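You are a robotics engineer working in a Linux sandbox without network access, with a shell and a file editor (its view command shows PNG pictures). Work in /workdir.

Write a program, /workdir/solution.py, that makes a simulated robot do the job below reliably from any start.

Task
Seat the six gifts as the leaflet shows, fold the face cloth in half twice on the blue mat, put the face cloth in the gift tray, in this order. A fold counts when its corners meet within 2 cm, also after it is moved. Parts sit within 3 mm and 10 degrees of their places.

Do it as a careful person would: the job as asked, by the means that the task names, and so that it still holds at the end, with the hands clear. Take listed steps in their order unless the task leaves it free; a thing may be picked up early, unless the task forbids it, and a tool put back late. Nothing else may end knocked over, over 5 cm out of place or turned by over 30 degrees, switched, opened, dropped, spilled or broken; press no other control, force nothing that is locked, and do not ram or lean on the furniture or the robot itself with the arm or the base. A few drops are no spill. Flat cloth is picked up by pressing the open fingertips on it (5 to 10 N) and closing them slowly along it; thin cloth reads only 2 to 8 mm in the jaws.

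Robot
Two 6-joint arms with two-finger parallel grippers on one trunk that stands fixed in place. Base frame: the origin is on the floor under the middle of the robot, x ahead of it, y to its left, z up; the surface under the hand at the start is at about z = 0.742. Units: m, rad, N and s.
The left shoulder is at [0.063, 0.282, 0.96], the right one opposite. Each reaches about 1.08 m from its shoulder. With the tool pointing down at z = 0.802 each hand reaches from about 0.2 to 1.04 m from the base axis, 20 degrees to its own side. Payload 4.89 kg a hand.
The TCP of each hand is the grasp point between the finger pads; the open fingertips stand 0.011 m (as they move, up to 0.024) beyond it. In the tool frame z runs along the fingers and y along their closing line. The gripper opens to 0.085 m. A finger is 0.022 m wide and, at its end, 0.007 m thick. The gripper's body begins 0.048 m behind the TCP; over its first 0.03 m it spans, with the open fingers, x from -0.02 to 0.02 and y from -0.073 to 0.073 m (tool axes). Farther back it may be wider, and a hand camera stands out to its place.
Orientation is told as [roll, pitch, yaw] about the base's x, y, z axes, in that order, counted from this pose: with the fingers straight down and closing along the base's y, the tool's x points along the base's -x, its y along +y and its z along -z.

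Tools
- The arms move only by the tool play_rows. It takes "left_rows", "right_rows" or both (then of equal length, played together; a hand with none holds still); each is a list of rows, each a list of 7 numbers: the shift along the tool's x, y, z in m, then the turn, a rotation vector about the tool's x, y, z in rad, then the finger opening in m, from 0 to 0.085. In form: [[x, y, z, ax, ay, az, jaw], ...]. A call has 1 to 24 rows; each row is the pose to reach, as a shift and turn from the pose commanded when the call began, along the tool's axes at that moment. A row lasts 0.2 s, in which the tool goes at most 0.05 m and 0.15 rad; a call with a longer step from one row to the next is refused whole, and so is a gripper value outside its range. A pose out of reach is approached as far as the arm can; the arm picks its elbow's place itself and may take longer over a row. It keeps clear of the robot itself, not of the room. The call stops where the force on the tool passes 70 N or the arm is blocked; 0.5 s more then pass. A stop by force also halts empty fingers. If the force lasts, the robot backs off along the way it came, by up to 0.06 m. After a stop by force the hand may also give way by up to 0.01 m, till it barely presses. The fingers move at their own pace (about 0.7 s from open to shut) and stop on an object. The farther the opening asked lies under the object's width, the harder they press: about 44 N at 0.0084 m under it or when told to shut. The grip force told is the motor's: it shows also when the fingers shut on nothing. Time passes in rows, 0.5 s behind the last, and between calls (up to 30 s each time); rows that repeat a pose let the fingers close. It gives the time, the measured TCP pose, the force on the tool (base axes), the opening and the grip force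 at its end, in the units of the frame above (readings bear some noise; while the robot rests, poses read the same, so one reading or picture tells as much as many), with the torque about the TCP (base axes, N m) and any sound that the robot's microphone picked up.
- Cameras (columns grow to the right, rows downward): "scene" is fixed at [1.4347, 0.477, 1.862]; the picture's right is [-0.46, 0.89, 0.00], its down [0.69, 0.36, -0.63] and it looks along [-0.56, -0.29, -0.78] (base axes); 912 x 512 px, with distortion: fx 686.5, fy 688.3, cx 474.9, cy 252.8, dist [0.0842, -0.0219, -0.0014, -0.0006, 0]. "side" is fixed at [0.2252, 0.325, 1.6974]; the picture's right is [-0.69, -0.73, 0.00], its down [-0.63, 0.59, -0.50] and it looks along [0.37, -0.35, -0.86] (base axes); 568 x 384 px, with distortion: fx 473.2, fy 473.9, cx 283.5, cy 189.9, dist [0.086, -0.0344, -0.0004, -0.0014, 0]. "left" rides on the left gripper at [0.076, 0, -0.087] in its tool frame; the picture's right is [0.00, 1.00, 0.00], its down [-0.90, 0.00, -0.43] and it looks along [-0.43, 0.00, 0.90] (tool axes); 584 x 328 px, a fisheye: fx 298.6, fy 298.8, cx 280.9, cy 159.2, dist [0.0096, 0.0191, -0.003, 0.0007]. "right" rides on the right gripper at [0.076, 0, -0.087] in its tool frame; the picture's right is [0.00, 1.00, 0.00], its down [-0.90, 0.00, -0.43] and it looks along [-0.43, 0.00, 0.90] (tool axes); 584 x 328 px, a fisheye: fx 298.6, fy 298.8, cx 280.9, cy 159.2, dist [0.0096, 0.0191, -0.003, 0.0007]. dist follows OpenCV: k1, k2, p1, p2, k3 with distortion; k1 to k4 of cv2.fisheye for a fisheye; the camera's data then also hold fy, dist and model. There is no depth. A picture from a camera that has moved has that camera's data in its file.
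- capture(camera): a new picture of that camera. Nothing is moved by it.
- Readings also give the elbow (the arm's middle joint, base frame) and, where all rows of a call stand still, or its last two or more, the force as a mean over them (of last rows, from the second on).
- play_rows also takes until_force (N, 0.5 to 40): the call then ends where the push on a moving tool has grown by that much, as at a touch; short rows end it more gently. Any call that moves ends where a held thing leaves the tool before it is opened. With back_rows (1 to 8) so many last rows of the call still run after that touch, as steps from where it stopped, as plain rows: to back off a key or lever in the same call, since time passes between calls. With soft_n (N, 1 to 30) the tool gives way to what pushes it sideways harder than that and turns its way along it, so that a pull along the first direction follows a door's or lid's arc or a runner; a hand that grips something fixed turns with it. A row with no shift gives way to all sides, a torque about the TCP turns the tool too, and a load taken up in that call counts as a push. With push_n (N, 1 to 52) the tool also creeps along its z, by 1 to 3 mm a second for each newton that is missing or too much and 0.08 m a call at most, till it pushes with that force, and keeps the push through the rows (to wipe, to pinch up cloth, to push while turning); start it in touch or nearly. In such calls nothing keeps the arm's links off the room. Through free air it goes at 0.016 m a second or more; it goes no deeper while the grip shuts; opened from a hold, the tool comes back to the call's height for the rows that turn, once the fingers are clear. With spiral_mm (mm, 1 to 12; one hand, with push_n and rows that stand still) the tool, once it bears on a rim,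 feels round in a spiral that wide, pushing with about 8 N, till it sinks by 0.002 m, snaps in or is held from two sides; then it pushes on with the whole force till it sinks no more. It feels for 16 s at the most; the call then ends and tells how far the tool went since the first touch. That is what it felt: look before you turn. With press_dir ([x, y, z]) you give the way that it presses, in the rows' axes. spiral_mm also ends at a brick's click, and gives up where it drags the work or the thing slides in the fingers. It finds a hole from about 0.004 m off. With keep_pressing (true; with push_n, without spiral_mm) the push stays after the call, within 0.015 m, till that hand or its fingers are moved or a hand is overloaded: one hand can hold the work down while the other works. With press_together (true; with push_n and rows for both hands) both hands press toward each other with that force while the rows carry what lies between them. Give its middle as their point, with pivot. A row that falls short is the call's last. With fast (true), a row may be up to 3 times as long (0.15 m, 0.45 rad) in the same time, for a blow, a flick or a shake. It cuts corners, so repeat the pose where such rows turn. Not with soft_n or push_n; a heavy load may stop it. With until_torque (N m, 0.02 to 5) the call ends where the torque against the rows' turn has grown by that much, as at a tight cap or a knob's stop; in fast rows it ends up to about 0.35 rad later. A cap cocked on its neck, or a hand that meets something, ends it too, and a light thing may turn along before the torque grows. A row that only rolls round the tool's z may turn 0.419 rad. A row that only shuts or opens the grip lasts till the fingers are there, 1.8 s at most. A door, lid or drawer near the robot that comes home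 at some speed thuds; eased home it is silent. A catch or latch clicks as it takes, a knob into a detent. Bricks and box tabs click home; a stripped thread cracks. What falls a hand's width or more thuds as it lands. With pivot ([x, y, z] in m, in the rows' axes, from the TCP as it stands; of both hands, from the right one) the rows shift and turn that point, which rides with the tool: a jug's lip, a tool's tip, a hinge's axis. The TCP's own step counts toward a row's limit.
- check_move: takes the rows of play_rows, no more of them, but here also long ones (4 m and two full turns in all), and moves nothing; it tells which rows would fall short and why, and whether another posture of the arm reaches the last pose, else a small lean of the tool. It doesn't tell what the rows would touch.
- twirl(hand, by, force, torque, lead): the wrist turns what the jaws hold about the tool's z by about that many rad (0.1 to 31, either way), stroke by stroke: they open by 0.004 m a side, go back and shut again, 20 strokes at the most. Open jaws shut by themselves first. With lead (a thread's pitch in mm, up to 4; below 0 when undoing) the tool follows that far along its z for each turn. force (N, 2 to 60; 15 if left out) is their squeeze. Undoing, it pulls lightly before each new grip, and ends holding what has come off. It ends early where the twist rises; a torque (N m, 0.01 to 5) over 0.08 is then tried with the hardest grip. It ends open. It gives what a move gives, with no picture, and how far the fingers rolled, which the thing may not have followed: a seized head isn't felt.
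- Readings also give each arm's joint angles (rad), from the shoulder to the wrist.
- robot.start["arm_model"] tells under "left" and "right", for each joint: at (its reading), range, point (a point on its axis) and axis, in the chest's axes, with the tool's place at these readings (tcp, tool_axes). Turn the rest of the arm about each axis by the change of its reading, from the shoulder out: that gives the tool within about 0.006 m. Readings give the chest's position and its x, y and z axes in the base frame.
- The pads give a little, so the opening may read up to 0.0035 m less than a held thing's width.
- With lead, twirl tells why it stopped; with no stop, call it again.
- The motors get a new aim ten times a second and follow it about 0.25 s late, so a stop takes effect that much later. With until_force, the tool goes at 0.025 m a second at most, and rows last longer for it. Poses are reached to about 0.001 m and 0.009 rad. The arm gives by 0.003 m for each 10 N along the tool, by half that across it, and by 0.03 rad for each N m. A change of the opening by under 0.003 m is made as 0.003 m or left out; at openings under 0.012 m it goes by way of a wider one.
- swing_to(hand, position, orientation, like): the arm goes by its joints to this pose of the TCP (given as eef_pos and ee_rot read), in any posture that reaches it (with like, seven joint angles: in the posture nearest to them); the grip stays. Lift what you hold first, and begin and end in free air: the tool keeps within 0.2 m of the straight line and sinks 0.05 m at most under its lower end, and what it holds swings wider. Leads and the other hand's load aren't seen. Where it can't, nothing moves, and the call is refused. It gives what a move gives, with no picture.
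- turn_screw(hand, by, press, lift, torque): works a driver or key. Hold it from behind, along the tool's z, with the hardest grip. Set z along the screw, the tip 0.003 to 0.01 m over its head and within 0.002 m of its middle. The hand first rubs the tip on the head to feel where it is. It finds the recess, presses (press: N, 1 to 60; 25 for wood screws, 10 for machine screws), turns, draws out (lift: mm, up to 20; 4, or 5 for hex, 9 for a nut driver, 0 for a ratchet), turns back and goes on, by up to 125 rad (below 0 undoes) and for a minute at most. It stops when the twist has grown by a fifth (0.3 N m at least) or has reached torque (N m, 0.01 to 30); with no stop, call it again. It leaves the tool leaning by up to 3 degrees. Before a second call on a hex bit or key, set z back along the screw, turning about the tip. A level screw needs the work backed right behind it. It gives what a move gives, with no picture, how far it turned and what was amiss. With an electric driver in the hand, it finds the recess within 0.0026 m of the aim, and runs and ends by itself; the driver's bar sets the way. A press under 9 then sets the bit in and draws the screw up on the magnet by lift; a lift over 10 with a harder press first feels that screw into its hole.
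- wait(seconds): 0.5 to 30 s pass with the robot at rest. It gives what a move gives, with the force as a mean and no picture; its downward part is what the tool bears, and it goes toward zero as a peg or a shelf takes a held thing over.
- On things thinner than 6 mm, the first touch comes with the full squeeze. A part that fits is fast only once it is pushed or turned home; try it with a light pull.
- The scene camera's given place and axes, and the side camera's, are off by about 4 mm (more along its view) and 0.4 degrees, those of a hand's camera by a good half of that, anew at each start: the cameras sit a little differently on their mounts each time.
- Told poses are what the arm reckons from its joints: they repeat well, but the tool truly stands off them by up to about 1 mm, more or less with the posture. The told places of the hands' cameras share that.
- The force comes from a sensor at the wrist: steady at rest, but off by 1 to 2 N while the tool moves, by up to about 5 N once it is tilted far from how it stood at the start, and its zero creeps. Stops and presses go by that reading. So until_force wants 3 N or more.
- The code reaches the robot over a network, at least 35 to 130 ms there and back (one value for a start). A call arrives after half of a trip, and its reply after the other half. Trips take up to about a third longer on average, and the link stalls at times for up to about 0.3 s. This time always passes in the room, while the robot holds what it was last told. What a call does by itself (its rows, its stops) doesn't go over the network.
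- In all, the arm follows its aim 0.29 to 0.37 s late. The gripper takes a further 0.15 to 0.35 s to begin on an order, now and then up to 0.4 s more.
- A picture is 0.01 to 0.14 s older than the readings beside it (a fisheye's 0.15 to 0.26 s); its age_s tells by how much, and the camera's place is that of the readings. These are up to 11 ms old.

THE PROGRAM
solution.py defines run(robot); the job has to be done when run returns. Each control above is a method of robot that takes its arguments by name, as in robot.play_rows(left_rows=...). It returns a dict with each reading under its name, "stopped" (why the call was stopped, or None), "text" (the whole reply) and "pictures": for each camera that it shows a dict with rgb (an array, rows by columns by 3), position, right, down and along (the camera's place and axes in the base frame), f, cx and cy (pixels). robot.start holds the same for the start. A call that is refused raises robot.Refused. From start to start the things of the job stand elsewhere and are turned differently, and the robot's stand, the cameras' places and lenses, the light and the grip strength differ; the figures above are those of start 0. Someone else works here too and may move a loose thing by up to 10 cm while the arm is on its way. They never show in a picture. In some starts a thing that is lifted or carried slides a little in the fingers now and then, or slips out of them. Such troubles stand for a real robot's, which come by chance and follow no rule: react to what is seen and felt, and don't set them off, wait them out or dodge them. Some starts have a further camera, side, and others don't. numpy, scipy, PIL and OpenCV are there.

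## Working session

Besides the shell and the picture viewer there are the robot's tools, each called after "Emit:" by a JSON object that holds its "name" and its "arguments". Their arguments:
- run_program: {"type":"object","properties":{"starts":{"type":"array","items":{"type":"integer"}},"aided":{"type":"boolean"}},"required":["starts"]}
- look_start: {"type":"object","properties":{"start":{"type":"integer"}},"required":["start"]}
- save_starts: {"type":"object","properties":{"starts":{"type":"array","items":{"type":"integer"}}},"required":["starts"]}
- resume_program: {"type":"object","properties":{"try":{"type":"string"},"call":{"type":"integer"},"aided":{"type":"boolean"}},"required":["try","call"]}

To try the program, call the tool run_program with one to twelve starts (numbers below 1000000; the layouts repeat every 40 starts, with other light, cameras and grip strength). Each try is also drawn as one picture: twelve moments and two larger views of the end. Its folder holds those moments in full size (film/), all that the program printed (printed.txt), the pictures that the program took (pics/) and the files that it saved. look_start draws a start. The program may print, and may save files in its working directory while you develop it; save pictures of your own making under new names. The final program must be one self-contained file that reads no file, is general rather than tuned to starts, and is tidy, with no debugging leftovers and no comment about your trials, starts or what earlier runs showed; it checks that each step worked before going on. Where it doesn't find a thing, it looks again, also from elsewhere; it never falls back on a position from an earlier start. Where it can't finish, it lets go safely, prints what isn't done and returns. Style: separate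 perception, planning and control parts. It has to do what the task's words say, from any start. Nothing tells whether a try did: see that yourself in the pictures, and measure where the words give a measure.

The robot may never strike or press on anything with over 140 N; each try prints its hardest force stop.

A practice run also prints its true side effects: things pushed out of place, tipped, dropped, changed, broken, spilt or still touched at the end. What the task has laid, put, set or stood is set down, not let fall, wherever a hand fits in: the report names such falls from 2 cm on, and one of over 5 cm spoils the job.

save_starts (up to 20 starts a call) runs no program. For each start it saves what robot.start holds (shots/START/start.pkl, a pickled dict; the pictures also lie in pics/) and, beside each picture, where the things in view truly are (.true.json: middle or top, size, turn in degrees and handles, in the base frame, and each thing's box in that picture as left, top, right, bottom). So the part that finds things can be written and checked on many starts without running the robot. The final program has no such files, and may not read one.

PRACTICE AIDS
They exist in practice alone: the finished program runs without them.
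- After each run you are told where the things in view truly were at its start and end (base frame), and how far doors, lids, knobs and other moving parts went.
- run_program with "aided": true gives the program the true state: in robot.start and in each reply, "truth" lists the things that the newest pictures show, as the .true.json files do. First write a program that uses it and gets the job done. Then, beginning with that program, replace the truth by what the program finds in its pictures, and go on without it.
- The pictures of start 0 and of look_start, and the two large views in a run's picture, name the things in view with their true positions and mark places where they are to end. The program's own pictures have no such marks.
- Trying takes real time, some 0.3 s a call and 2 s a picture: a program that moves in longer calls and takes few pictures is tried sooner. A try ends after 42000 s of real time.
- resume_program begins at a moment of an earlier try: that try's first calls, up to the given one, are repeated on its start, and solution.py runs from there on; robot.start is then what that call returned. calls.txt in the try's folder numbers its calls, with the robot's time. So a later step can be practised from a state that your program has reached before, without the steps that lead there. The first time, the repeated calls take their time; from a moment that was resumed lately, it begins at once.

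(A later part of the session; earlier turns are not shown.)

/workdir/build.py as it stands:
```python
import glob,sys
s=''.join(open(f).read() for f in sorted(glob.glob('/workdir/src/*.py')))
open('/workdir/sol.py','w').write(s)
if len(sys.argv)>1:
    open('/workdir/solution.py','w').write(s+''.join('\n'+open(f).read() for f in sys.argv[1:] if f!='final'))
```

```bash
cd /workdir && cat src/40_plan.py; cat exp/k2.py; cat k.sh; cat exp/c2.py
```

```text
# ======================================================================================
# Planning
# ======================================================================================

# A pose of a tool: the TCP's position, the tool's axes as columns, and the finger opening.
Pose = namedtuple("Pose", "position axes opening")

OPEN = 0.085
CAMERA_PLACE = np.array([0.076, 0.0, -0.087])
CAMERA_AXES = np.array([[0.0, 1.0, 0.0], [-0.9024, 0.0, -0.431], [-0.431, 0.0, 0.9024]])
SIDE = {"left": 1, "right": -1}
ARM_BASE = {hand: np.array([0.06, 0.42 * side, 0.96]) for hand, side in SIDE.items()}
UPPER_ARM, FOREARM, WRIST_OFFSET, WRIST_LINK, TOOL_LENGTH = 0.425, 0.392, 0.134, 0.1, 0.242
ROLL_LIMIT = 2.98
UPPER_BALLS = 6
REST_PLACES = ((0.42, 0.42), (0.33, 0.58), (0.2, 0.7))

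Posture = namedtuple("Posture", "slack roll centres radii")


def finger_reach(opening):
    """How far the fingertips stand beyond the TCP."""
    return np.sqrt(0.057 ** 2 - (opening / 2 - 0.0063) ** 2) - 0.033


def tool_axes(yaw, pitch=0.0, roll=0.0):
    """Unturned, the fingers point down, close along y and have the camera on their -x side."""
    return Rotation.from_euler("xyz", [roll, pitch, yaw]).as_matrix() * [-1, 1, -1]


def leaned(axes, toward, angle):
    """The same tool with its wrist tipped toward a level direction."""
    return Rotation.from_rotvec([-toward[1] * angle, toward[0] * angle, 0]).as_matrix() @ axes


def tips_at(point, axes, opening):
    """The pose that has the middle between the fingertips at a point."""
    return Pose(np.asarray(point) - finger_reach(opening) * axes[:, 2], axes, opening)


def tips(pose):
    return pose.position + finger_reach(pose.opening) * pose.axes[:, 2]


def shifted(pose, shift):
    return pose._replace(position=pose.position + shift)


def camera_on(target, distance, yaw, pitch, raised):
    """The pose that shows a target in the hand's picture, raised by an angle over its middle."""
    axes, ray = tool_axes(yaw, pitch), np.cos(raised) * CAMERA_AXES[2] - np.sin(raised) * CAMERA_AXES[1]
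    return Pose(target - axes @ (CAMERA_PLACE + distance * ray), axes, OPEN)


def rest_pose(hand, stage=0):
    """Where a hand waits; with each stage it is farther out of the other's way."""
    x, y = REST_PLACES[stage]
    return Pose(np.array([x, y * SIDE[hand], 1.2]), tool_axes(0.0), OPEN)


def cross(a, b):
    return np.array([a[1] * b[2] - a[2] * b[1], a[2] * b[0] - a[0] * b[2], a[0] * b[1] - a[1] * b[0]])


def wrist_frame(hand, position, along):
    """The wrist's centre, the normal of the arm's plane and the last link before the tool."""
    centre = position - TOOL_LENGTH * along
    out = centre - ARM_BASE[hand]
    swing = heading(out) + SIDE[hand] * np.arcsin(min(1.0, WRIST_OFFSET / norm(out[:2])))
    normal = np.array([-np.sin(swing), np.cos(swing), 0.0])
    return centre, normal, unit(cross(along, normal))


def wrist_span(hand, pose):
    centre, normal, link = wrist_frame(hand, pose.position, pose.axes[:, 2])
    return norm(centre - WRIST_LINK * link + SIDE[hand] * WRIST_OFFSET * normal - ARM_BASE[hand])


def posture(hand, pose):
    """The arm's spare reach, its wrist roll, and balls that cover it from fingers to shoulder."""
    x, z = pose.axes[:, 0], pose.axes[:, 2]
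    centre, normal, link = wrist_frame(hand, pose.position, z)
    bend = centre - WRIST_LINK * link
    wrist = bend + SIDE[hand] * WRIST_OFFSET * normal
    span, way = norm(wrist - ARM_BASE[hand]), unit(wrist - ARM_BASE[hand])
    ahead = np.clip((UPPER_ARM ** 2 - FOREARM ** 2 + span ** 2) / (2 * span), 0, UPPER_ARM)
    elbow = ARM_BASE[hand] + ahead * way + np.sqrt(UPPER_ARM ** 2 - ahead ** 2) * cross(way, normal)
    finger, knuckle = pose.opening / 2 + 0.005, 0.04 + pose.opening / 8
    gripper = np.array([[0, side * y, z] for y, z in ((finger, 0.005), (finger + 0.008, -0.028), (knuckle, -0.065))
                        for side in (1, -1)] + [[0.085, 0, -0.105], [0, 0, -0.11], [0, 0, -0.175]])
    centres = np.vstack([pose.position + gripper @ pose.axes.T, centre, bend, (bend + wrist) / 2,
                         np.linspace(wrist, elbow, 8),
                         np.linspace(elbow, ARM_BASE[hand], UPPER_BALLS) - SIDE[hand] * WRIST_OFFSET * normal])
    radii = np.array([0.013] * 4 + [0.026, 0.026, 0.035, 0.045, 0.045, 0.058, 0.058, 0.045, 0.058]
                     + [0.045] * 6 + [0.07, 0.075] + [0.06] * (UPPER_BALLS - 1))
    roll = np.arctan2(cross(link, x) @ z, -link @ x)
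    return Posture(min(UPPER_ARM + FOREARM - span, span - 0.17), roll, centres, radii)


def sweep(hand, start, goal, share):
    """A pose on the straight way between two, with the wrist rolling within its range."""
    rolls = [posture(hand, pose).roll for pose in (start, goal)]
    poses = []
    for t in share:
        position = start.position + t * (goal.position - start.position)
        z = unit((1 - t) * start.axes[:, 2] + t * goal.axes[:, 2])
        link, roll = wrist_frame(hand, position, z)[2], rolls[0] + t * (rolls[1] - rolls[0])
        x = np.sin(roll) * cross(z, link) - np.cos(roll) * link
        poses.append(Pose(position, np.stack([x, cross(z, x), z], 1), goal.opening))
    return poses


def turn_between(a, b):
    return np.arccos(np.clip((np.trace(a.axes.T @ b.axes) - 1) / 2, -1, 1))


def arm_gap(a, b):
    return (norm(a.centres[:, None] - b.centres) - a.radii[:, None] - b.radii).min()


class Bench:
    """What is known of the things on the table."""

    def __init__(self):
        self.mat = self.tray = None
        self.leaflet_sides = (1, -1)
        self.loose = {}
        self.seated = set()
        self.cloth = np.zeros((0, 2))

    def pocket(self, gift):
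        return Spot(np.array([*to_world(self.tray, gift.pocket), self.tray[2]]), POCKET_FLOOR)

    def things(self, points, but=None):
        """For each thing on the mat: how far the points are from it, and the height of its top."""
        found = [(box_distance(self.tray, TRAY, points), TRAY_RIM)]
        for gift, spot in {**self.loose, **{g: self.pocket(g) for g in self.seated}}.items():
            if gift is not but:
                found.append((box_distance(spot.pose, (gift.width, gift.length), points)
                              if gift.period else norm(points - spot.pose[:2]) - gift.width / 2,
                              spot.foot + gift.height))
        if len(self.cloth):
            found.append((norm(points[:, None] - self.cloth).min(1) + 0.005, TABLE + 0.06))
        return found

    def room(self, arm):
        """How far an arm stays from the leaflet's side of the mat and, fingers aside, the table."""
        gaps = [(arm.centres[4:, 2] - arm.radii[4:]).min() - TABLE + 0.02]
        slope = unit([LEAFLET_DEPTH, LEAFLET_HEIGHT])
        for side in self.leaflet_sides:
            out = side * to_local(self.mat, arm.centres)[:, 1] - MAT[1] / 2
            from_top = np.stack([out - LEAFLET_DEPTH, arm.centres[:, 2] - TABLE - LEAFLET_HEIGHT], 1)
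            distance = np.where(from_top[:, 0] > 0, from_top[:, 1], np.where(
                from_top @ slope > 0, norm(from_top), from_top @ leftward(slope)))
            gaps.append((distance - arm.radii)[:-UPPER_BALLS].min())
        return min(gaps)

    def tray_room(self, arm):
        """How far an arm stays from the tray with the gifts in it."""
        insert = np.array([*to_world(self.tray, box(*INSERT).mean(0)), self.tray[2]])
        walls = np.abs(box_distance(self.tray, TRAY - 0.004, arm.centres)) - 0.002
        gifts = box_distance(insert, np.ptp(box(*INSERT), axis=0), arm.centres)
        return min((norm(np.maximum(np.stack([gaps, arm.centres[:, 2] - top], 1), 0)) - arm.radii).min()
                   for gaps, top in ((walls, TRAY_RIM), (gifts, TABLE + 0.062)))

    def margin(self, hand, pose, other=None):
        """The least of spare reach, spare wrist roll and spare room; a pose is good above zero."""
        arm = posture(hand, pose)
        spare = [arm.slack - 0.008, 0.1 * (ROLL_LIMIT - abs(arm.roll)), self.room(arm) - 0.015]
        return min(spare + ([arm_gap(arm, other) - 0.02] if other else []))

    def route(self, hand, start, goal, other):
        """Poses that lead through free air to the goal: straight, or else by a detour."""
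        def least(way):
            return min(self.margin(hand, pose, other) for a, b in zip([start] + way, way)
                       for pose in sweep(hand, a, b, np.linspace(0.1, 1, 10)))

        def drawn_in(pose, z, pull, aside):
            shift = pull * unit((ARM_BASE[hand] - pose.position)[:2]) + (0, aside * SIDE[hand])
            position = at_height(pose.position[:2] + shift, max(z, pose.position[2]))
            return Pose(position, pose.axes, goal.opening)

        needed = min(0.0, self.margin(hand, start, other), self.margin(hand, goal, other)) - 0.002
        ways = [[goal]]
        for aside, z, pull in itertools.product((0.0, 0.2), (0.95, 1.08, 1.15), (0.0, 0.08, 0.16)):
            first, last = (drawn_in(pose, z, pull, aside) for pose in (start, goal))
            ways += [[first, goal], [last, goal], [first, last, goal]]
        return next((way for way in ways if least(way) > needed), None)


def best_choice(choices, rate):
    rated = [(rate(choice), k) for k, choice in enumerate(choices)]
    return choices[max(rated)[1]] if rated and np.isfinite(max(rated)[0]) else None


def plan_look(bench, hands, target, distance, yaws, raised, now):
    """A hand and its pose to look at a point from as straight above as its reach allows."""
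    def rate(choice):
        hand, pose, pitch = choice
        if bench.margin(hand, pose) < 0.005:
            return -np.inf
        travel = norm(pose.position - now[hand].position) + 0.05 * turn_between(pose, now[hand])
        return pitch - 0.5 * travel

    choices = [(hand, camera_on(target, distance, yaw, pitch, raised), pitch) for hand in hands
               for yaw in yaws for pitch in (0.15, 0.0, -0.15, -0.3, -0.5)]
    choice = best_choice(choices, rate)
    return choice and choice[:2]


def plan_peer(bench, targets, place, now):
    """A hand and its pose that has its camera at a place and shows the targets clear of the fingers."""
    def rate(choice):
        hand, pose = choice
        x, y, _ = CAMERA_AXES @ pose.axes.T @ unit(targets - place).T
        off_centre = max(np.abs(x).max() / 0.65, np.abs(y + 0.17).max() / 0.27)
        if (off_centre > 1 or tips(pose)[2] < TABLE + 0.05 or bench.margin(hand, pose) < 0.003
                or bench.tray_room(posture(hand, pose)) < 0.008):
            return -np.inf
        return -norm(pose.position - now[hand].position) - 0.1 * turn_between(pose, now[hand]) - 0.3 * off_centre

    tools = [tool_axes(yaw, pitch) for yaw in np.arange(24) * np.pi / 12 for pitch in np.arange(-0.6, 0.7, 0.15)]
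    return best_choice([(hand, Pose(place - axes @ CAMERA_PLACE, axes, OPEN)) for hand in HANDS for axes in tools], rate)


Transfer = namedtuple("Transfer", "hand yaw pitch turn spread")
HOVER = 0.085


def gift_grasp(gift, spot, yaw, pitch):
    """The tool's pose on a gift; yaw is counted from the gift's own."""
    depth = min(gift.height - 0.013, 0.018) - 0.008 * abs(np.sin(pitch))
    width = gift.width if abs(np.sin(yaw)) > 0.7 else gift.length
    return tips_at(at_height(spot.pose, spot.foot + gift.height - depth),
                   tool_axes(spot.pose[2] + yaw, pitch), width)


def finger_room(bench, gift, grasp):
    """How much room the fingers have beside a gift that they hold."""
    spots = [(x, side * (grasp.opening / 2 + 0.009), 0) for x in (-0.012, 0, 0.012) for side in (1, -1)]
    points = (tips(grasp) + np.array(spots) @ grasp.axes.T)[:, :2]
    things = bench.things(points, but=gift)
    things[0] = (np.abs(things[0][0]), TRAY_RIM - 0.004)
    return min([0.02] + [gaps.min() for gaps, top in things if top > tips(grasp)[2]])


def plan_transfer(bench, gift, spot, goal, now, favoured):
    """How to take a gift from its spot to the goal with one hand, or None if no hand can."""
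    quarters = np.pi / 2 * np.arange(4)
    turns = np.arange(0, 2 * np.pi, gift.period or np.pi / 6)
    yaws = quarters if gift.period else turns
    choices = []
    for pitches in ((0.0,), (-0.2, 0.2), (-0.4, 0.4), (-0.6,)):
        for hand, pitch in itertools.product(HANDS, pitches):
            def rate(place, yaw):
                grasp = gift_grasp(gift, place, yaw, pitch)
                margin = min(bench.margin(hand, shifted(grasp, UP * z)) for z in (0, HOVER))
                return grasp, margin, finger_room(bench, gift, grasp)

            ends = [(yaw, *rate(goal, yaw)) for yaw in quarters]
            for yaw in yaws:
                grasp, margin, room = rate(spot, yaw)
                for end_yaw, end, end_margin, end_room in ends:
                    turn = end_yaw - yaw
                    if min(margin, end_margin) < 0 or np.abs(wrap(turns - turn)).min() > 0.01:
                        continue
                    if end_room < 0.002 or room < -0.002 or grasp.opening > OPEN - 0.008:
                        continue
                    score = (20 * min(margin, end_margin, 0.02) + 100 * min(room, 0.012)
                             + 60 * min(end_room, 0.008) - 30 * grasp.opening + (hand in favoured)
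                             - 0.1 * (turn_between(now[hand], grasp) + turn_between(grasp, end)))
                    spread = np.clip(2 * room - 0.004, 0.008, 0.02)
                    choices.append((score, Transfer(hand, yaw, pitch, turn, spread)))
        if choices:
            return max(choices)[1]
    return None


def plan_staging(bench, gift, spot, now, favoured):
    """A free spot on the mat to which a gift can be taken, and from there to its pocket."""
    points = Chart(bench.mat, MAT - 0.1, 0.04).points.reshape(-1, 2)
    free = np.min([gaps for gaps, _ in bench.things(points, but=gift)], 0) > gift.length / 2 + 0.03
    stretch = np.max([norm(points - ARM_BASE[hand][:2]) for hand in HANDS], 0)
    for point in points[free][np.argsort(stretch[free])][:24:3]:
        for turn in (0.0, 0.8, -0.8, 1.6, -1.6):
            stage = Spot(np.array([*point, spot.pose[2] + turn]), TABLE)
            if (plan_transfer(bench, gift, spot, stage, now, favoured)
                    and plan_transfer(bench, gift, stage, bench.pocket(gift), now, favoured)):
                return stage
    return None


def carry_way(bench, gift, hand, start, end, hang):
    """A way to above the end pose that keeps the gift's foot, hang below the TCP, just clear."""
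    way = sweep(hand, start, end, np.linspace(0, 1, 2 + int(norm(end.position - start.position) / 0.03)))
    points = np.array([tips(pose)[:2] for pose in way])
    tops = np.max([np.where(gaps < gift.length / 2 + 0.045, top, TABLE)
                   for gaps, top in bench.things(points, but=gift)], 0)
    heights = np.maximum.accumulate(np.maximum(tops + 0.014 + hang, start.position[2]))
    return [Pose(at_height(pose.position, z), pose.axes, start.opening) for pose, z in zip(way, heights)]


def d_grip(q,V):
    way=unit(unit(q[1]-q[0])+unit(q[3]-q[0])); d=V['d']; p=q[0]+d*way; o0=min(OPEN,2*(d+.011)+.008); h=heading(way)+np.pi/2
    K=[Knot(at_height(p+V.get('adv',0)*t*way,TABLE-V.get('press',.0015)),h,o0+(V.get('last',.02)-o0)*t,0.,False) for t in np.linspace(0,1,16)]
    return Stroke('scoop',[K[0]._replace(point=at_height(p,CLOTH_HOVER)),*K,K[-1]._replace(opening=V.get('shut',0.),point=K[-1].point+UP*.001)]),way
def d_stroke(q,place,V):
    g,w=d_grip(q,V); h=g.take[-1]._replace(loose=True); g2,w2=d_grip(place,V); last=g2.take[-1]._replace(loose=True)
    up=[h._replace(point=h.point+at_height(r*w,z)) for r,z in V.get('up',((0.012,0.05),(0.05,0.12),(0.09,0.19)))]
    down=[last._replace(point=last.point+at_height(r*w2,V.get('end',.006)+z)) for r,z in V.get('down',((0.1,0.19),(0.1,0.14),(0.05,0.08),(0.015,0.03),(0,0)))]
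    over=[h._replace(point=up[-1].point+t*(down[0].point-up[-1].point),heading=h.heading+t*wrap(last.heading-h.heading)) for t in (1/3,2/3)]
    op=down[-1]._replace(opening=OPEN)
    return g._replace(lead=up+over+down,leave=[op,op._replace(point=op.point+UP*.08)])
_v=v_stroke; _g=v_grip
v_stroke=lambda q,p,V:(d_stroke if 'd' in V else _v)(q,p,V)
v_grip=lambda q,V:d_grip(q,V)[0] if 'd' in V else _g(q,V)
# sh k.sh 'VARS expr' state
(cat exp/k0.py exp/k2.py; echo "HAND=${HAND:--1}"; echo "VARS=$1") > exp/k1.py; python res.py exp/k1.py ${2:-038:172:222}
T0=time.time(); MINUTES=55
_fs=ClothFolder.fold_and_stow
def fs(s):
    _fs(s); log('DONE',TR['face cloth'][0]['lies_open'],TR['face cloth'][0]['top_z'],'in tray',mm(to_local(s.bench.tray,TR['face cloth'][0]['corners'])-box(*COMPARTMENT).mean(0)).tolist(),'min',round((time.time()-T0)/60))
    if time.time()-T0<(MINUTES-20)*60:
        st=np.array(s.bench.cloth); K=KK()[3,:2]; s.top_corners=[Corner(K,heading(st.mean(0)-K),np.pi/4,1.,True)]; raise Setback('again')
ClothFolder.fold_and_stow=fs
_fc=Eyes.find_cloth
def fc2(s,*a):
    if not a and time.time()-T0>MINUTES*60: raise Unfinished('time')
    return _fc(s,*a)
Eyes.find_cloth=fc2
_sa=GiftPacker.seat_all
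def sa(s):
    try: _sa(s)
    except Unfinished as e:
        log('GIFTS FAILED',e)
        for g in GIFTS:
            with suppress(Unfinished): g in s.bench.seated or persist(s.arms,lambda:s.seat(g),1,'')
        s.bench.seated=set(GIFTS)
GiftPacker.seat_all=sa
```

```bash
cd /workdir && cat exp/k0.py; cat exp/dbg.py; cat cl.py; cat res.py
```

```text
def v_grip(q,V):
    a,b=V['side']; along=unit(q[b]-q[a]); way=leftward(along)*np.sign(leftward(along)@(q.mean(0)-q[a])); edge=q[a]+V['inset']*along
    if a==b: way=unit(q.mean(0)-q[a])
    knots=[]; th=V.get('th',.0152); depth=V['depth']
    for o in np.linspace(depth+.012,max(V['shut'],th+.005),14):
        tilt=np.arcsin(th/(o+.007)); knots.append(Knot(at_height(edge+(depth-o/2*np.cos(tilt))*way,TABLE+th-V.get('press',.0013)-o/2*np.sin(tilt)),heading(way),o,-tilt,False))
    return Stroke('scoop',[knots[0]._replace(point=at_height(knots[0].point,CLOTH_HOVER)),*knots,knots[-1]._replace(opening=V['shut'])])
def v_stroke(q,place,V):
    g=v_grip(q,V); h=g.take[-1]._replace(loose=True); last=v_grip(place,V).take[-1]._replace(loose=True)
    up=[h._replace(point=h.point+at_height(r*direction(h.heading),z)) for r,z in V.get('up',((0.015,0.05),(0.06,0.12),(0.09,0.18)))]
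    down=[last._replace(point=last.point+at_height((r-.005)*direction(last.heading),V.get('end',.008)+z)) for r,z in V.get('down',((0.1,0.17),(0.1,0.115),(0.05,0.07),(0.015,0.025),(0,0)))]
    if V.get('flip'):
        w=-direction(last.heading); last=Knot(at_height(last.point[:2]-V.get('short',.012)*w,TABLE+V.get('z',.022)),heading(w),V['shut'],V.get('tilt',0.))
        down=[last._replace(point=last.point+at_height(-r*w,z)) for r,z in V.get('down',((0.1,0.16),(0.1,0.11),(0.05,0.065),(0.015,0.022),(0,0)))]
    over=[h._replace(point=up[-1].point+t*(down[0].point-up[-1].point),heading=h.heading+t*wrap(last.heading-h.heading)) for t in (1/3,2/3)]
    op=Knot(down[-1].point+UP*.006,last.heading,V.get('open',.045),h.tilt+.35)
    if V.get('flip'): return g._replace(lead=up+over+down,leave=brush_knots(last,w,*V.get('brush',(.04,.06,.004))))
    return g._replace(lead=up+over+down,leave=[op,op._replace(point=op.point+UP*.08)])
def watch(f,hand,target,way):
    ch=[camera_on(target,d,heading(way)+sg*np.pi/2+dy,p,.15) for d in (.22,.28) for p in (1.5,1.3,1.1) for dy in (0,.3,-.3) for sg in (1,-1)]
    o=HANDS[hand=='left']; W=[posture(o,p) for p in ST['watchway']]
    ch=[c for c in ch if f.bench.margin(hand,c)>0 and f.bench.tray_room(posture(hand,c))>.005 and tips(c)[2]>TABLE+.012 and min(arm_gap(posture(hand,c),w) for w in W)>.041]
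    if ch: f.arms.travel(hand,shifted(ch[0],UP*.06)); f.arms.move(hand,ch[0])
    return bool(ch)
def quad_now(f):
    c=f.eyes.find_cloth(TABLE+.016,.3); K=KK()[:,:2]; q=cv2.boxPoints(cv2.minAreaRect(np.float32(c.outline))); q=np.roll(q,-norm(q-K.mean(0)).argmin(),0)
    if np.sign(leftward(q[1]-q[0])@(q[3]-q[0]))!=HAND: q=q[[0,3,2,1]]
    r=fitted_quad(c.outline,q); return c,np.float64(q if r is None else r)
def trial(f,arms,eyes,bench,st):
    c,q=quad_now(f); mid=q.mean(0); turn0=0
    for i,V in enumerate(VARS):
        A=KK()[:,:2]; opts=[]
        for turn in (.4,-.4,.8,-.8,0):
            P=q-q.mean(0); w=direction(v_grip(q,V).take[0].heading); P=P-2*np.outer(P@w,w)*V.get('flip',0); place=mid+turned(P,turn); opts.append((slant(p:=best_hand(bench,v_stroke(q,place,V)))+.2*abs(turn0+turn)+.1*(turn==0),turn,p,place))
        _,turn,plan,place=min(opts,key=lambda o:o[0]); turn0+=turn
        if not plan: log('no plan',V); continue
        if V.get('watch'):
            h=list(plan.strokes)[0]; o=HANDS[h=='left']; ST['watchway']=plan.poses('take','lead','leave')[h]; f.hands.get_ready(plan,c); k=plan.strokes[h].take[-1]
            cap=lambda:(eyes.view(h),log('  f',arms.force(h),mm(arms.width(h)),mm(KK()-tips(arms.pose(h))).tolist()))
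            P=plan.poses('take')[h]; f.hands.touch({h:P}); cap(); arms.play({h:P[2:9]}); cap(); arms.play({h:P[9:]+P[-1:]*3}); cap(); ST['w']=[arms.width(h)*1000]; L=plan.poses('lead')[h]
            for part in (L[:1],L[1:7],L[7:8],L[8:]): arms.move(h,*part,step=.012); cap()
            L=plan.poses('leave')[h]; arms.move(h,L[0],step=.003,turn=.05); cap(); arms.move(h,L[1],step=.01); cap()
        else:
            try: f.hands.handle(plan,c,.012)
            except Setback: arms.let_go()
        globals().update(HAND=-HAND if V.get('flip') else HAND); bench.cloth=place; q0=q; c,q=quad_now(f); B=KK(); uv=lambda q:np.array([u:=unit(q[0]-q[3]+q[1]-q[2]),leftward(u)*np.sign(leftward(u)@(q[0]-q[1]))])
        a,b=(A-A[0])@uv(q0).T,(B[:,:2]-B[0,:2])@uv(q).T; S=lambda P:int(mm(norm(P[:,None]-P).max()))
        log('CARRY',V['name'],'du',mm(b-a)[1:,0],'dv',mm(b-a)[1:,1],'z',mm(B[:,2]-TABLE),'w',ST['w'],'S',S(a),S(b),'off',mm(uv(q)@(q-place).mean(0)),'sides',mm(norm(q-np.roll(q,-1,0))),'sl',plan.slant,'open',TR['face cloth'][0]['lies_open'],'top',TR['face cloth'][0]['top_z'])
        if V.get('flip'): ST['ord']=ST['ord'][::-1]
        for pat in V.get('pats',()):
            w=unit(q[2]-q[0]); hd=heading(w)+np.pi/2; K=[]
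            for r,o0,o1,z in pat:
                p=q[0]+r*w; K+=[Knot(at_height(p,TABLE+.045),hd,o0,0,False)]+[Knot(at_height(p,TABLE+z),hd,o,0,False) for o in np.linspace(o0,o1,10 if o0!=o1 else 2)]+[Knot(at_height(p,TABLE+.045),hd,o1,0,False)]
            f.hands.handle(best_hand(bench,Stroke('touch',[K[0]._replace(point=K[0].point+UP*.04),K[0]],[],K[1:],K[-1:]*2)),c,.004)
            c,q=quad_now(f); B=KK(); b=(B[:,:2]-B[0,:2])@uv(q).T
            log('  PAT',pat,'du',mm(b-a)[1:,0],'dv',mm(b-a)[1:,1],'z',mm(B[:,2]-TABLE),'S',S(b),'sides',mm(norm(q-np.roll(q,-1,0))),'open',TR['face cloth'][0]['lies_open'],'top',TR['face cloth'][0]['top_z'])
        if S(b)>45: break
import pickle,functools,traceback
np.set_printoptions(precision=4,suppress=True,linewidth=250)
LOG=open('log.txt','w'); TR={}; ST={'n':0,'t':0}
def log(*a): print(f"[{ST['n']} t{ST['t']:.0f}]",*a,file=LOG,flush=True)
class Spy:
    def __init__(s,r): s.r=r; s.start=r.start; s.Refused=r.Refused; s.note(r.start)
    def note(s,r):
        ST['t']=r.get('time',ST['t'])
        for n in {t['name'] for t in r.get('truth') or []}: TR[n]=[t for t in r['truth'] if t['name']==n]
    def __getattr__(s,n):
        def f(**k):
            r=getattr(s.r,n)(**k); ST['n']+=1; s.note(r)
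            if r.get('stopped') and 'as was asked' not in r['stopped']: log('STOP',r['stopped'])
            if 'sound' in r.get('text','').lower(): log('SOUND',[l for l in r['text'].split('\n') if 'sound' in l.lower()])
            if n=='capture':
                with open('caps.pkl','ab') as o: pickle.dump(dict(n=ST['n'],t=ST['t'],cam=k['camera'],truth=r.get('truth'),width=ST['arms'].readings.get(k['camera']+'_width'),mount=ST['eyes'].mounts.get(k['camera']),mat=ST['eyes'].bench.mat,tray=ST['eyes'].bench.tray,who=[f.name for f in traceback.extract_stack()[-8:-1] if f.name!='g']),o)
            return r
        return f
def after(cls,name,fn=None):
    o=getattr(cls,name) if cls else globals()[name]
    def g(*a,**k):
        try: r=o(*a,**k)
        except (Setback,Unfinished) as e:
            A=ST['arms']; getattr(e,'logged',0) or log(name,'!!',str(e)[:70],*([[(A.width(h),A.readings[h+'_grip_force']) for h in HANDS]] if 'fingers' in str(e) else [l[:5]+l[l.find('('):] for l in A.readings['text'].split('\n') if 'out of reach' in l] if 'short' in str(e) else [])); e.logged=1; raise
        if fn: fn(r,*a,**k)
        return r
    setattr(cls,name,g) if cls else globals().__setitem__(name,g)
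def terr(gift,pose):
    T=TR.get('guest soap' if 'soap' in gift.name else gift.name)
    if not T: return 'no truth'
    t=min(T,key=lambda t:norm(t['centre'][:2]-pose[:2])); return f"err {((pose[:2]-t['centre'][:2])*1000).round(1)} {wrap(np.degrees(pose[2])-t['yaw'],np.degrees(gift.period)) if gift.period else 0:.0f}deg foot {t['foot_top_z'][0]} tilt {t['tilt']}"
after(Arms,'__init__',lambda r,s,*a: ST.update(arms=s)); after(Eyes,'__init__',lambda r,s,*a: ST.update(eyes=s))
after(Eyes,'calibrate',lambda r,s,h: log('mount',h,(s.mounts[h]*1000).round(1),'tray',s.bench.tray,[t['centre'] for t in TR.get('gift tray',[]) if 'centre' in t]))
after(GiftPacker,'approach',lambda r,s,g: log(g.name,r[0].hand,np.round(r[0][1:],3),r[1] or '',terr(g,s.bench.loose[g].pose)))
after(GiftPacker,'seat',lambda r,s,g: log('   seated',terr(g,s.bench.pocket(g).pose))); after(Eyes,'find_gift'); after(Arms,'travel')
after(GiftPacker,'lower',lambda r,s,h,e: log('   touch %.1f'%(r*1000),s.arms.force(h)))
after(Eyes,'check_gifts',lambda r,s: log('CHECK',len(s.bench.seated),[terr(g,s.bench.pocket(g).pose) for g in GIFTS if g not in s.bench.seated or 'foot 0.766 tilt 0' not in terr(g,s.bench.pocket(g).pose)]))
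after(Arms,'play',lambda r,s,p,**k: 'spiral_mm' in k and log('   spiral',[l[:200] for l in s.readings['text'].split('\n') if ':' not in l[:22] or 'spiral' in l][:2],((s.pose(list(p)[0]).position-list(p.values())[0][0].position)*1000).round(1)))
after(Eyes,'track_tray',lambda r,s,v: r or log('tray lost'))
def own(): return np.array(TR['face cloth'][0]['own_corners'])
def fc(r,s,*a,**k):
    with open('state%d.pkl'%ST['n'],'wb') as o: pickle.dump(dict(mat=s.bench.mat,tray=s.bench.tray,leaf=s.bench.leaflet_sides,mounts=s.mounts,cloth=s.bench.cloth),o)
    if 'face cloth' not in TR: return log('cloth',round(area(r.outline)/CLOTH**2,2))
    K=own(); log('cloth area %.2f true %.2f'%(area(r.outline)/CLOTH**2,TR['face cloth'][0]['lies_open']),'sides',(norm(K-np.roll(K,-1,0))*1000).round().astype(int),'diag',(norm(K[:2]-K[2:])*1000).round().astype(int),'cand',' '.join('%d:%d/%.1f'%(norm(K[:,:2]-c.point).argmin(),norm(K[:,:2]-c.point).min()*1000,c.likeness) for c in r.corners))
after(Eyes,'find_cloth',fc)
EV=open('ev.pkl','ab')
def ev(kind,**k): pickle.dump(dict(kind=kind,n=ST['n'],t=ST['t'],**k),EV); EV.flush()
mm=lambda a:(np.array(a)*1000).round().astype(int)
def gr(nm):
    def f(r,s,S):
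        ST.update(w=[round(s.arms.width(h)*1000,1) for h in S],tk=[tips(S[h][1]) for h in S]); log('   '+nm,[(h[0],round(s.arms.width(h)*1000,1),round(s.arms.readings[h+'_grip_force']),'tilt %.2f'%np.arcsin(abs(S[h][1].axes[2,0]))) for h in S])
    after(ClothHands,nm,f)
for nm in ('pinch','scoop','grope'): gr(nm)
def rdy(r,s,P,o):
    ST.update(f0={h:s.arms.force(h)[2] for h in HANDS},plan=P,K0='face cloth' in TR and own())
    if 'face cloth' in TR: log('   aim',[(h[0],int(norm(own()[:,:2]-k.take[1].point[:2]).argmin()),round(norm(own()[:,:2]-k.take[1].point[:2]).min()*1000)) for h,k in P.strokes.items()])
after(ClothHands,'get_ready',rdy); after(ClothHands,'handle')
after(ClothHands,'touch',lambda r,s,S: ST.update(force=[round(float(s.arms.force(h)[2]-ST['f0'][h]),1) for h in S]))
after(ClothHands,'pull_taut',lambda r,s,p: log('   taut',mm(norm(np.subtract(*map(tips,s.arms.poses().values())))),[round(float(norm(s.arms.force(h)[:2])),1) for h in HANDS],mm([s.arms.width(h) for h in HANDS]),[int(direction(k.lead[0].heading)@(k.lead[1].point-k.lead[0].point)[:2]>0) for k in p.strokes.values()]))
after(None,'unevenness',lambda r,o,q: log('   uneven %.1f'%(r*1000),mm(norm(q-np.roll(q,1,0)))))
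def spr(r,s,w,l):
    if TR:
        K=own()[:,:2]; st=r[1].strip; bm,bs=(int(norm(K-p).argmin()) for p in st[:2]); ST['ord']=[bs,(2*bs-bm)%4,(2*bm-bs)%4,bm]
    log('ORDER',ST.get('ord'),'slant',round(r[1].slant,2),round(l,2)); ev('spread')
after(ClothFolder,'spread',spr)
def KK(): return own()[ST['ord']] if TR and 'ord' in ST else None
def hem(r,s,q,k,l):
    K=KK(); ev('hems',hems=tuple(r),quad=q.copy(),k=k,l=l,K=K)
    if K is None: return log('   hems',l,k,mm(r.top-r.outer))
    u,v=(unit(q[1]-q[0]),q[1]-q[2]) if l<3 else (unit(q[0]-q[3]+q[1]-q[2]),q[0]-q[1]); v=leftward(u)*np.sign(leftward(u)@v); B=np.array([u,v]).T; P=K[:,:2]
    if l==2: log('   F1 corner',k,'lead',mm((P[2-k]-P[3-3*k])@B),'top err',mm((r.top-P[2-k])@B))
    if l>3 and k==0: log('   F2' if l==4 else '   END','u',mm((P-P[0])@u),'v',mm((P-P[0])@v),'z',mm(K[:,2]-TABLE),'top err',mm((r.top-P[3])@B),'outer err',mm(r.outer@B-(P@B).max(0)),'SPREAD %.1f'%(norm(P[:,None]-P).max()*1000))
after(Eyes,'hems_at',hem)
after(Eyes,'find_folded',lambda r,s,e,l: TR and ev({2:'F1',4:'F2',5:'END'}[l],K0=ST['K0'][ST['ord']],K1=KK(),quad=r[1].copy(),exp=e,slant=ST['plan'].slant,depth=dict(SCOOP_DEPTH),inset=dict(SCOOP_INSET),var=ST.get('var'),w=ST['w'],tk=ST['tk'],force=ST['force'],tray=s.bench.tray))
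after(None,'plan_nudge',lambda r,b,p,sh,l: log('   nudge',mm(sh),slant(r)))
for nm in ('fold_once','fold_again','stow'): after(ClothFolder,nm)
_run=run
def run(robot):
    t=time.time()
    try: _run(Spy(robot))
    finally: log('real',round(time.time()-t))
"""compact cloth log: python cl.py RUN"""
import sys,glob,re
for d in sorted(glob.glob('runs/%s*'%sys.argv[1])):
    o=''; on=len(sys.argv)>2
    for l in open(d+'/log.txt'):
        if not l.startswith('['): continue
        n=l[1:].split()[0]; t=re.sub(r'\s+',' ',l[l.index(']')+1:]).strip().replace('[ ','[')
        on=on or t.startswith('cloth')
        if not on: continue
        if t.startswith('cloth area'): o+=' '+t.split()[2][1:] if t.split()[2][0]=='0' else ' 1.'
        elif t.startswith(('pinch','grope','scoop')) and '!!' not in t: o+=t[0]*t.count('tilt')
        elif t.startswith('uneven'): o+='u%.0f'%float(t.split()[1])
        elif t.startswith('ORDER'): o+='\n  [%s] sl %s'%(n,t.split('slant ')[1])
        elif t.startswith('F1'): o+=' F1'+'ms'[int(t.split()[2])]+t[t.index('['):t.index(']')+1]
        elif t.startswith('nudge'): o+=' n'+('X' if 'inf' in t else '')
        elif t.startswith(('F2','END')): o+='\n    [%s] '%n+t[:t.index('top err')]+'S'+t.split()[-1]+(t[t.index(' top err'):t.index('SPREAD')] if max(abs(int(x)) for x in re.findall(r'-?\d+',t[t.index('top err'):t.index('SPREAD')]))>5 else '')
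        elif '!!' in t: o+=' <%s %s>'%(n,'slip' if 'left the tool' in t else t.split('!!')[1].strip()[:48])
        elif t.startswith('DONE'): o+='\n  '+t[:16]+t[-7:]+'\n  '
        elif t.startswith(('SOUND','real','FINAL')): o+=' '+t[:150]
    print(d[-3:]+':',o)
"""python res.py exp/x.py run:start:n ...  -> solution.py that resumes with the pickled benches (picked by robot time)"""
import os,sys,pickle,subprocess,numpy as np
S={}
for a in sys.argv[2:]:
    r,s,n=a.split(':'); d='runs/%s_start%s'%(r,s); st=pickle.load(open(d+'/state%d.pkl'%max(k for k in range(int(n)+1) if os.path.exists(d+'/state%d.pkl'%k)),'rb')); st['ord']=([None]+[eval(l[l.index('ORDER')+6:l.index('slant')]) for l in open(d+'/log.txt') if 'ORDER' in l and int(l[1:].split()[0])<=int(n)])[-1]
    t=[float(l.split()[1]) for l in open(d+'/calls.txt') if l.split()[0]==n][0]; st['n']=int(n); S[t]=st
open('exp/_res.py','w').write('from numpy import array\nSTATES=%s\n'%repr(S)+'''
def _run(robot):
    st=STATES[min(STATES,key=lambda t:abs(t-robot.start['time']))]; ST['n']=st['n']; st['ord'] and ST.update(ord=st['ord'])
    bench=Bench(); bench.mat,bench.tray,bench.leaflet_sides,bench.cloth=st['mat'],st['tray'],st['leaf'],st['cloth']; bench.seated=set(GIFTS)
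    if 'left_width' not in robot.start: robot.start=robot.wait(seconds=.5)
    robot.start=dict(robot.start,pictures={})
    arms=Arms(robot,bench); eyes=Eyes(robot,arms,bench); eyes.mounts=st['mounts']
    trial(ClothFolder(arms,eyes,bench),arms,eyes,bench,st)
''')
subprocess.run(['python','build.py','exp/dbg.py','exp/_res.py',sys.argv[1]])
```

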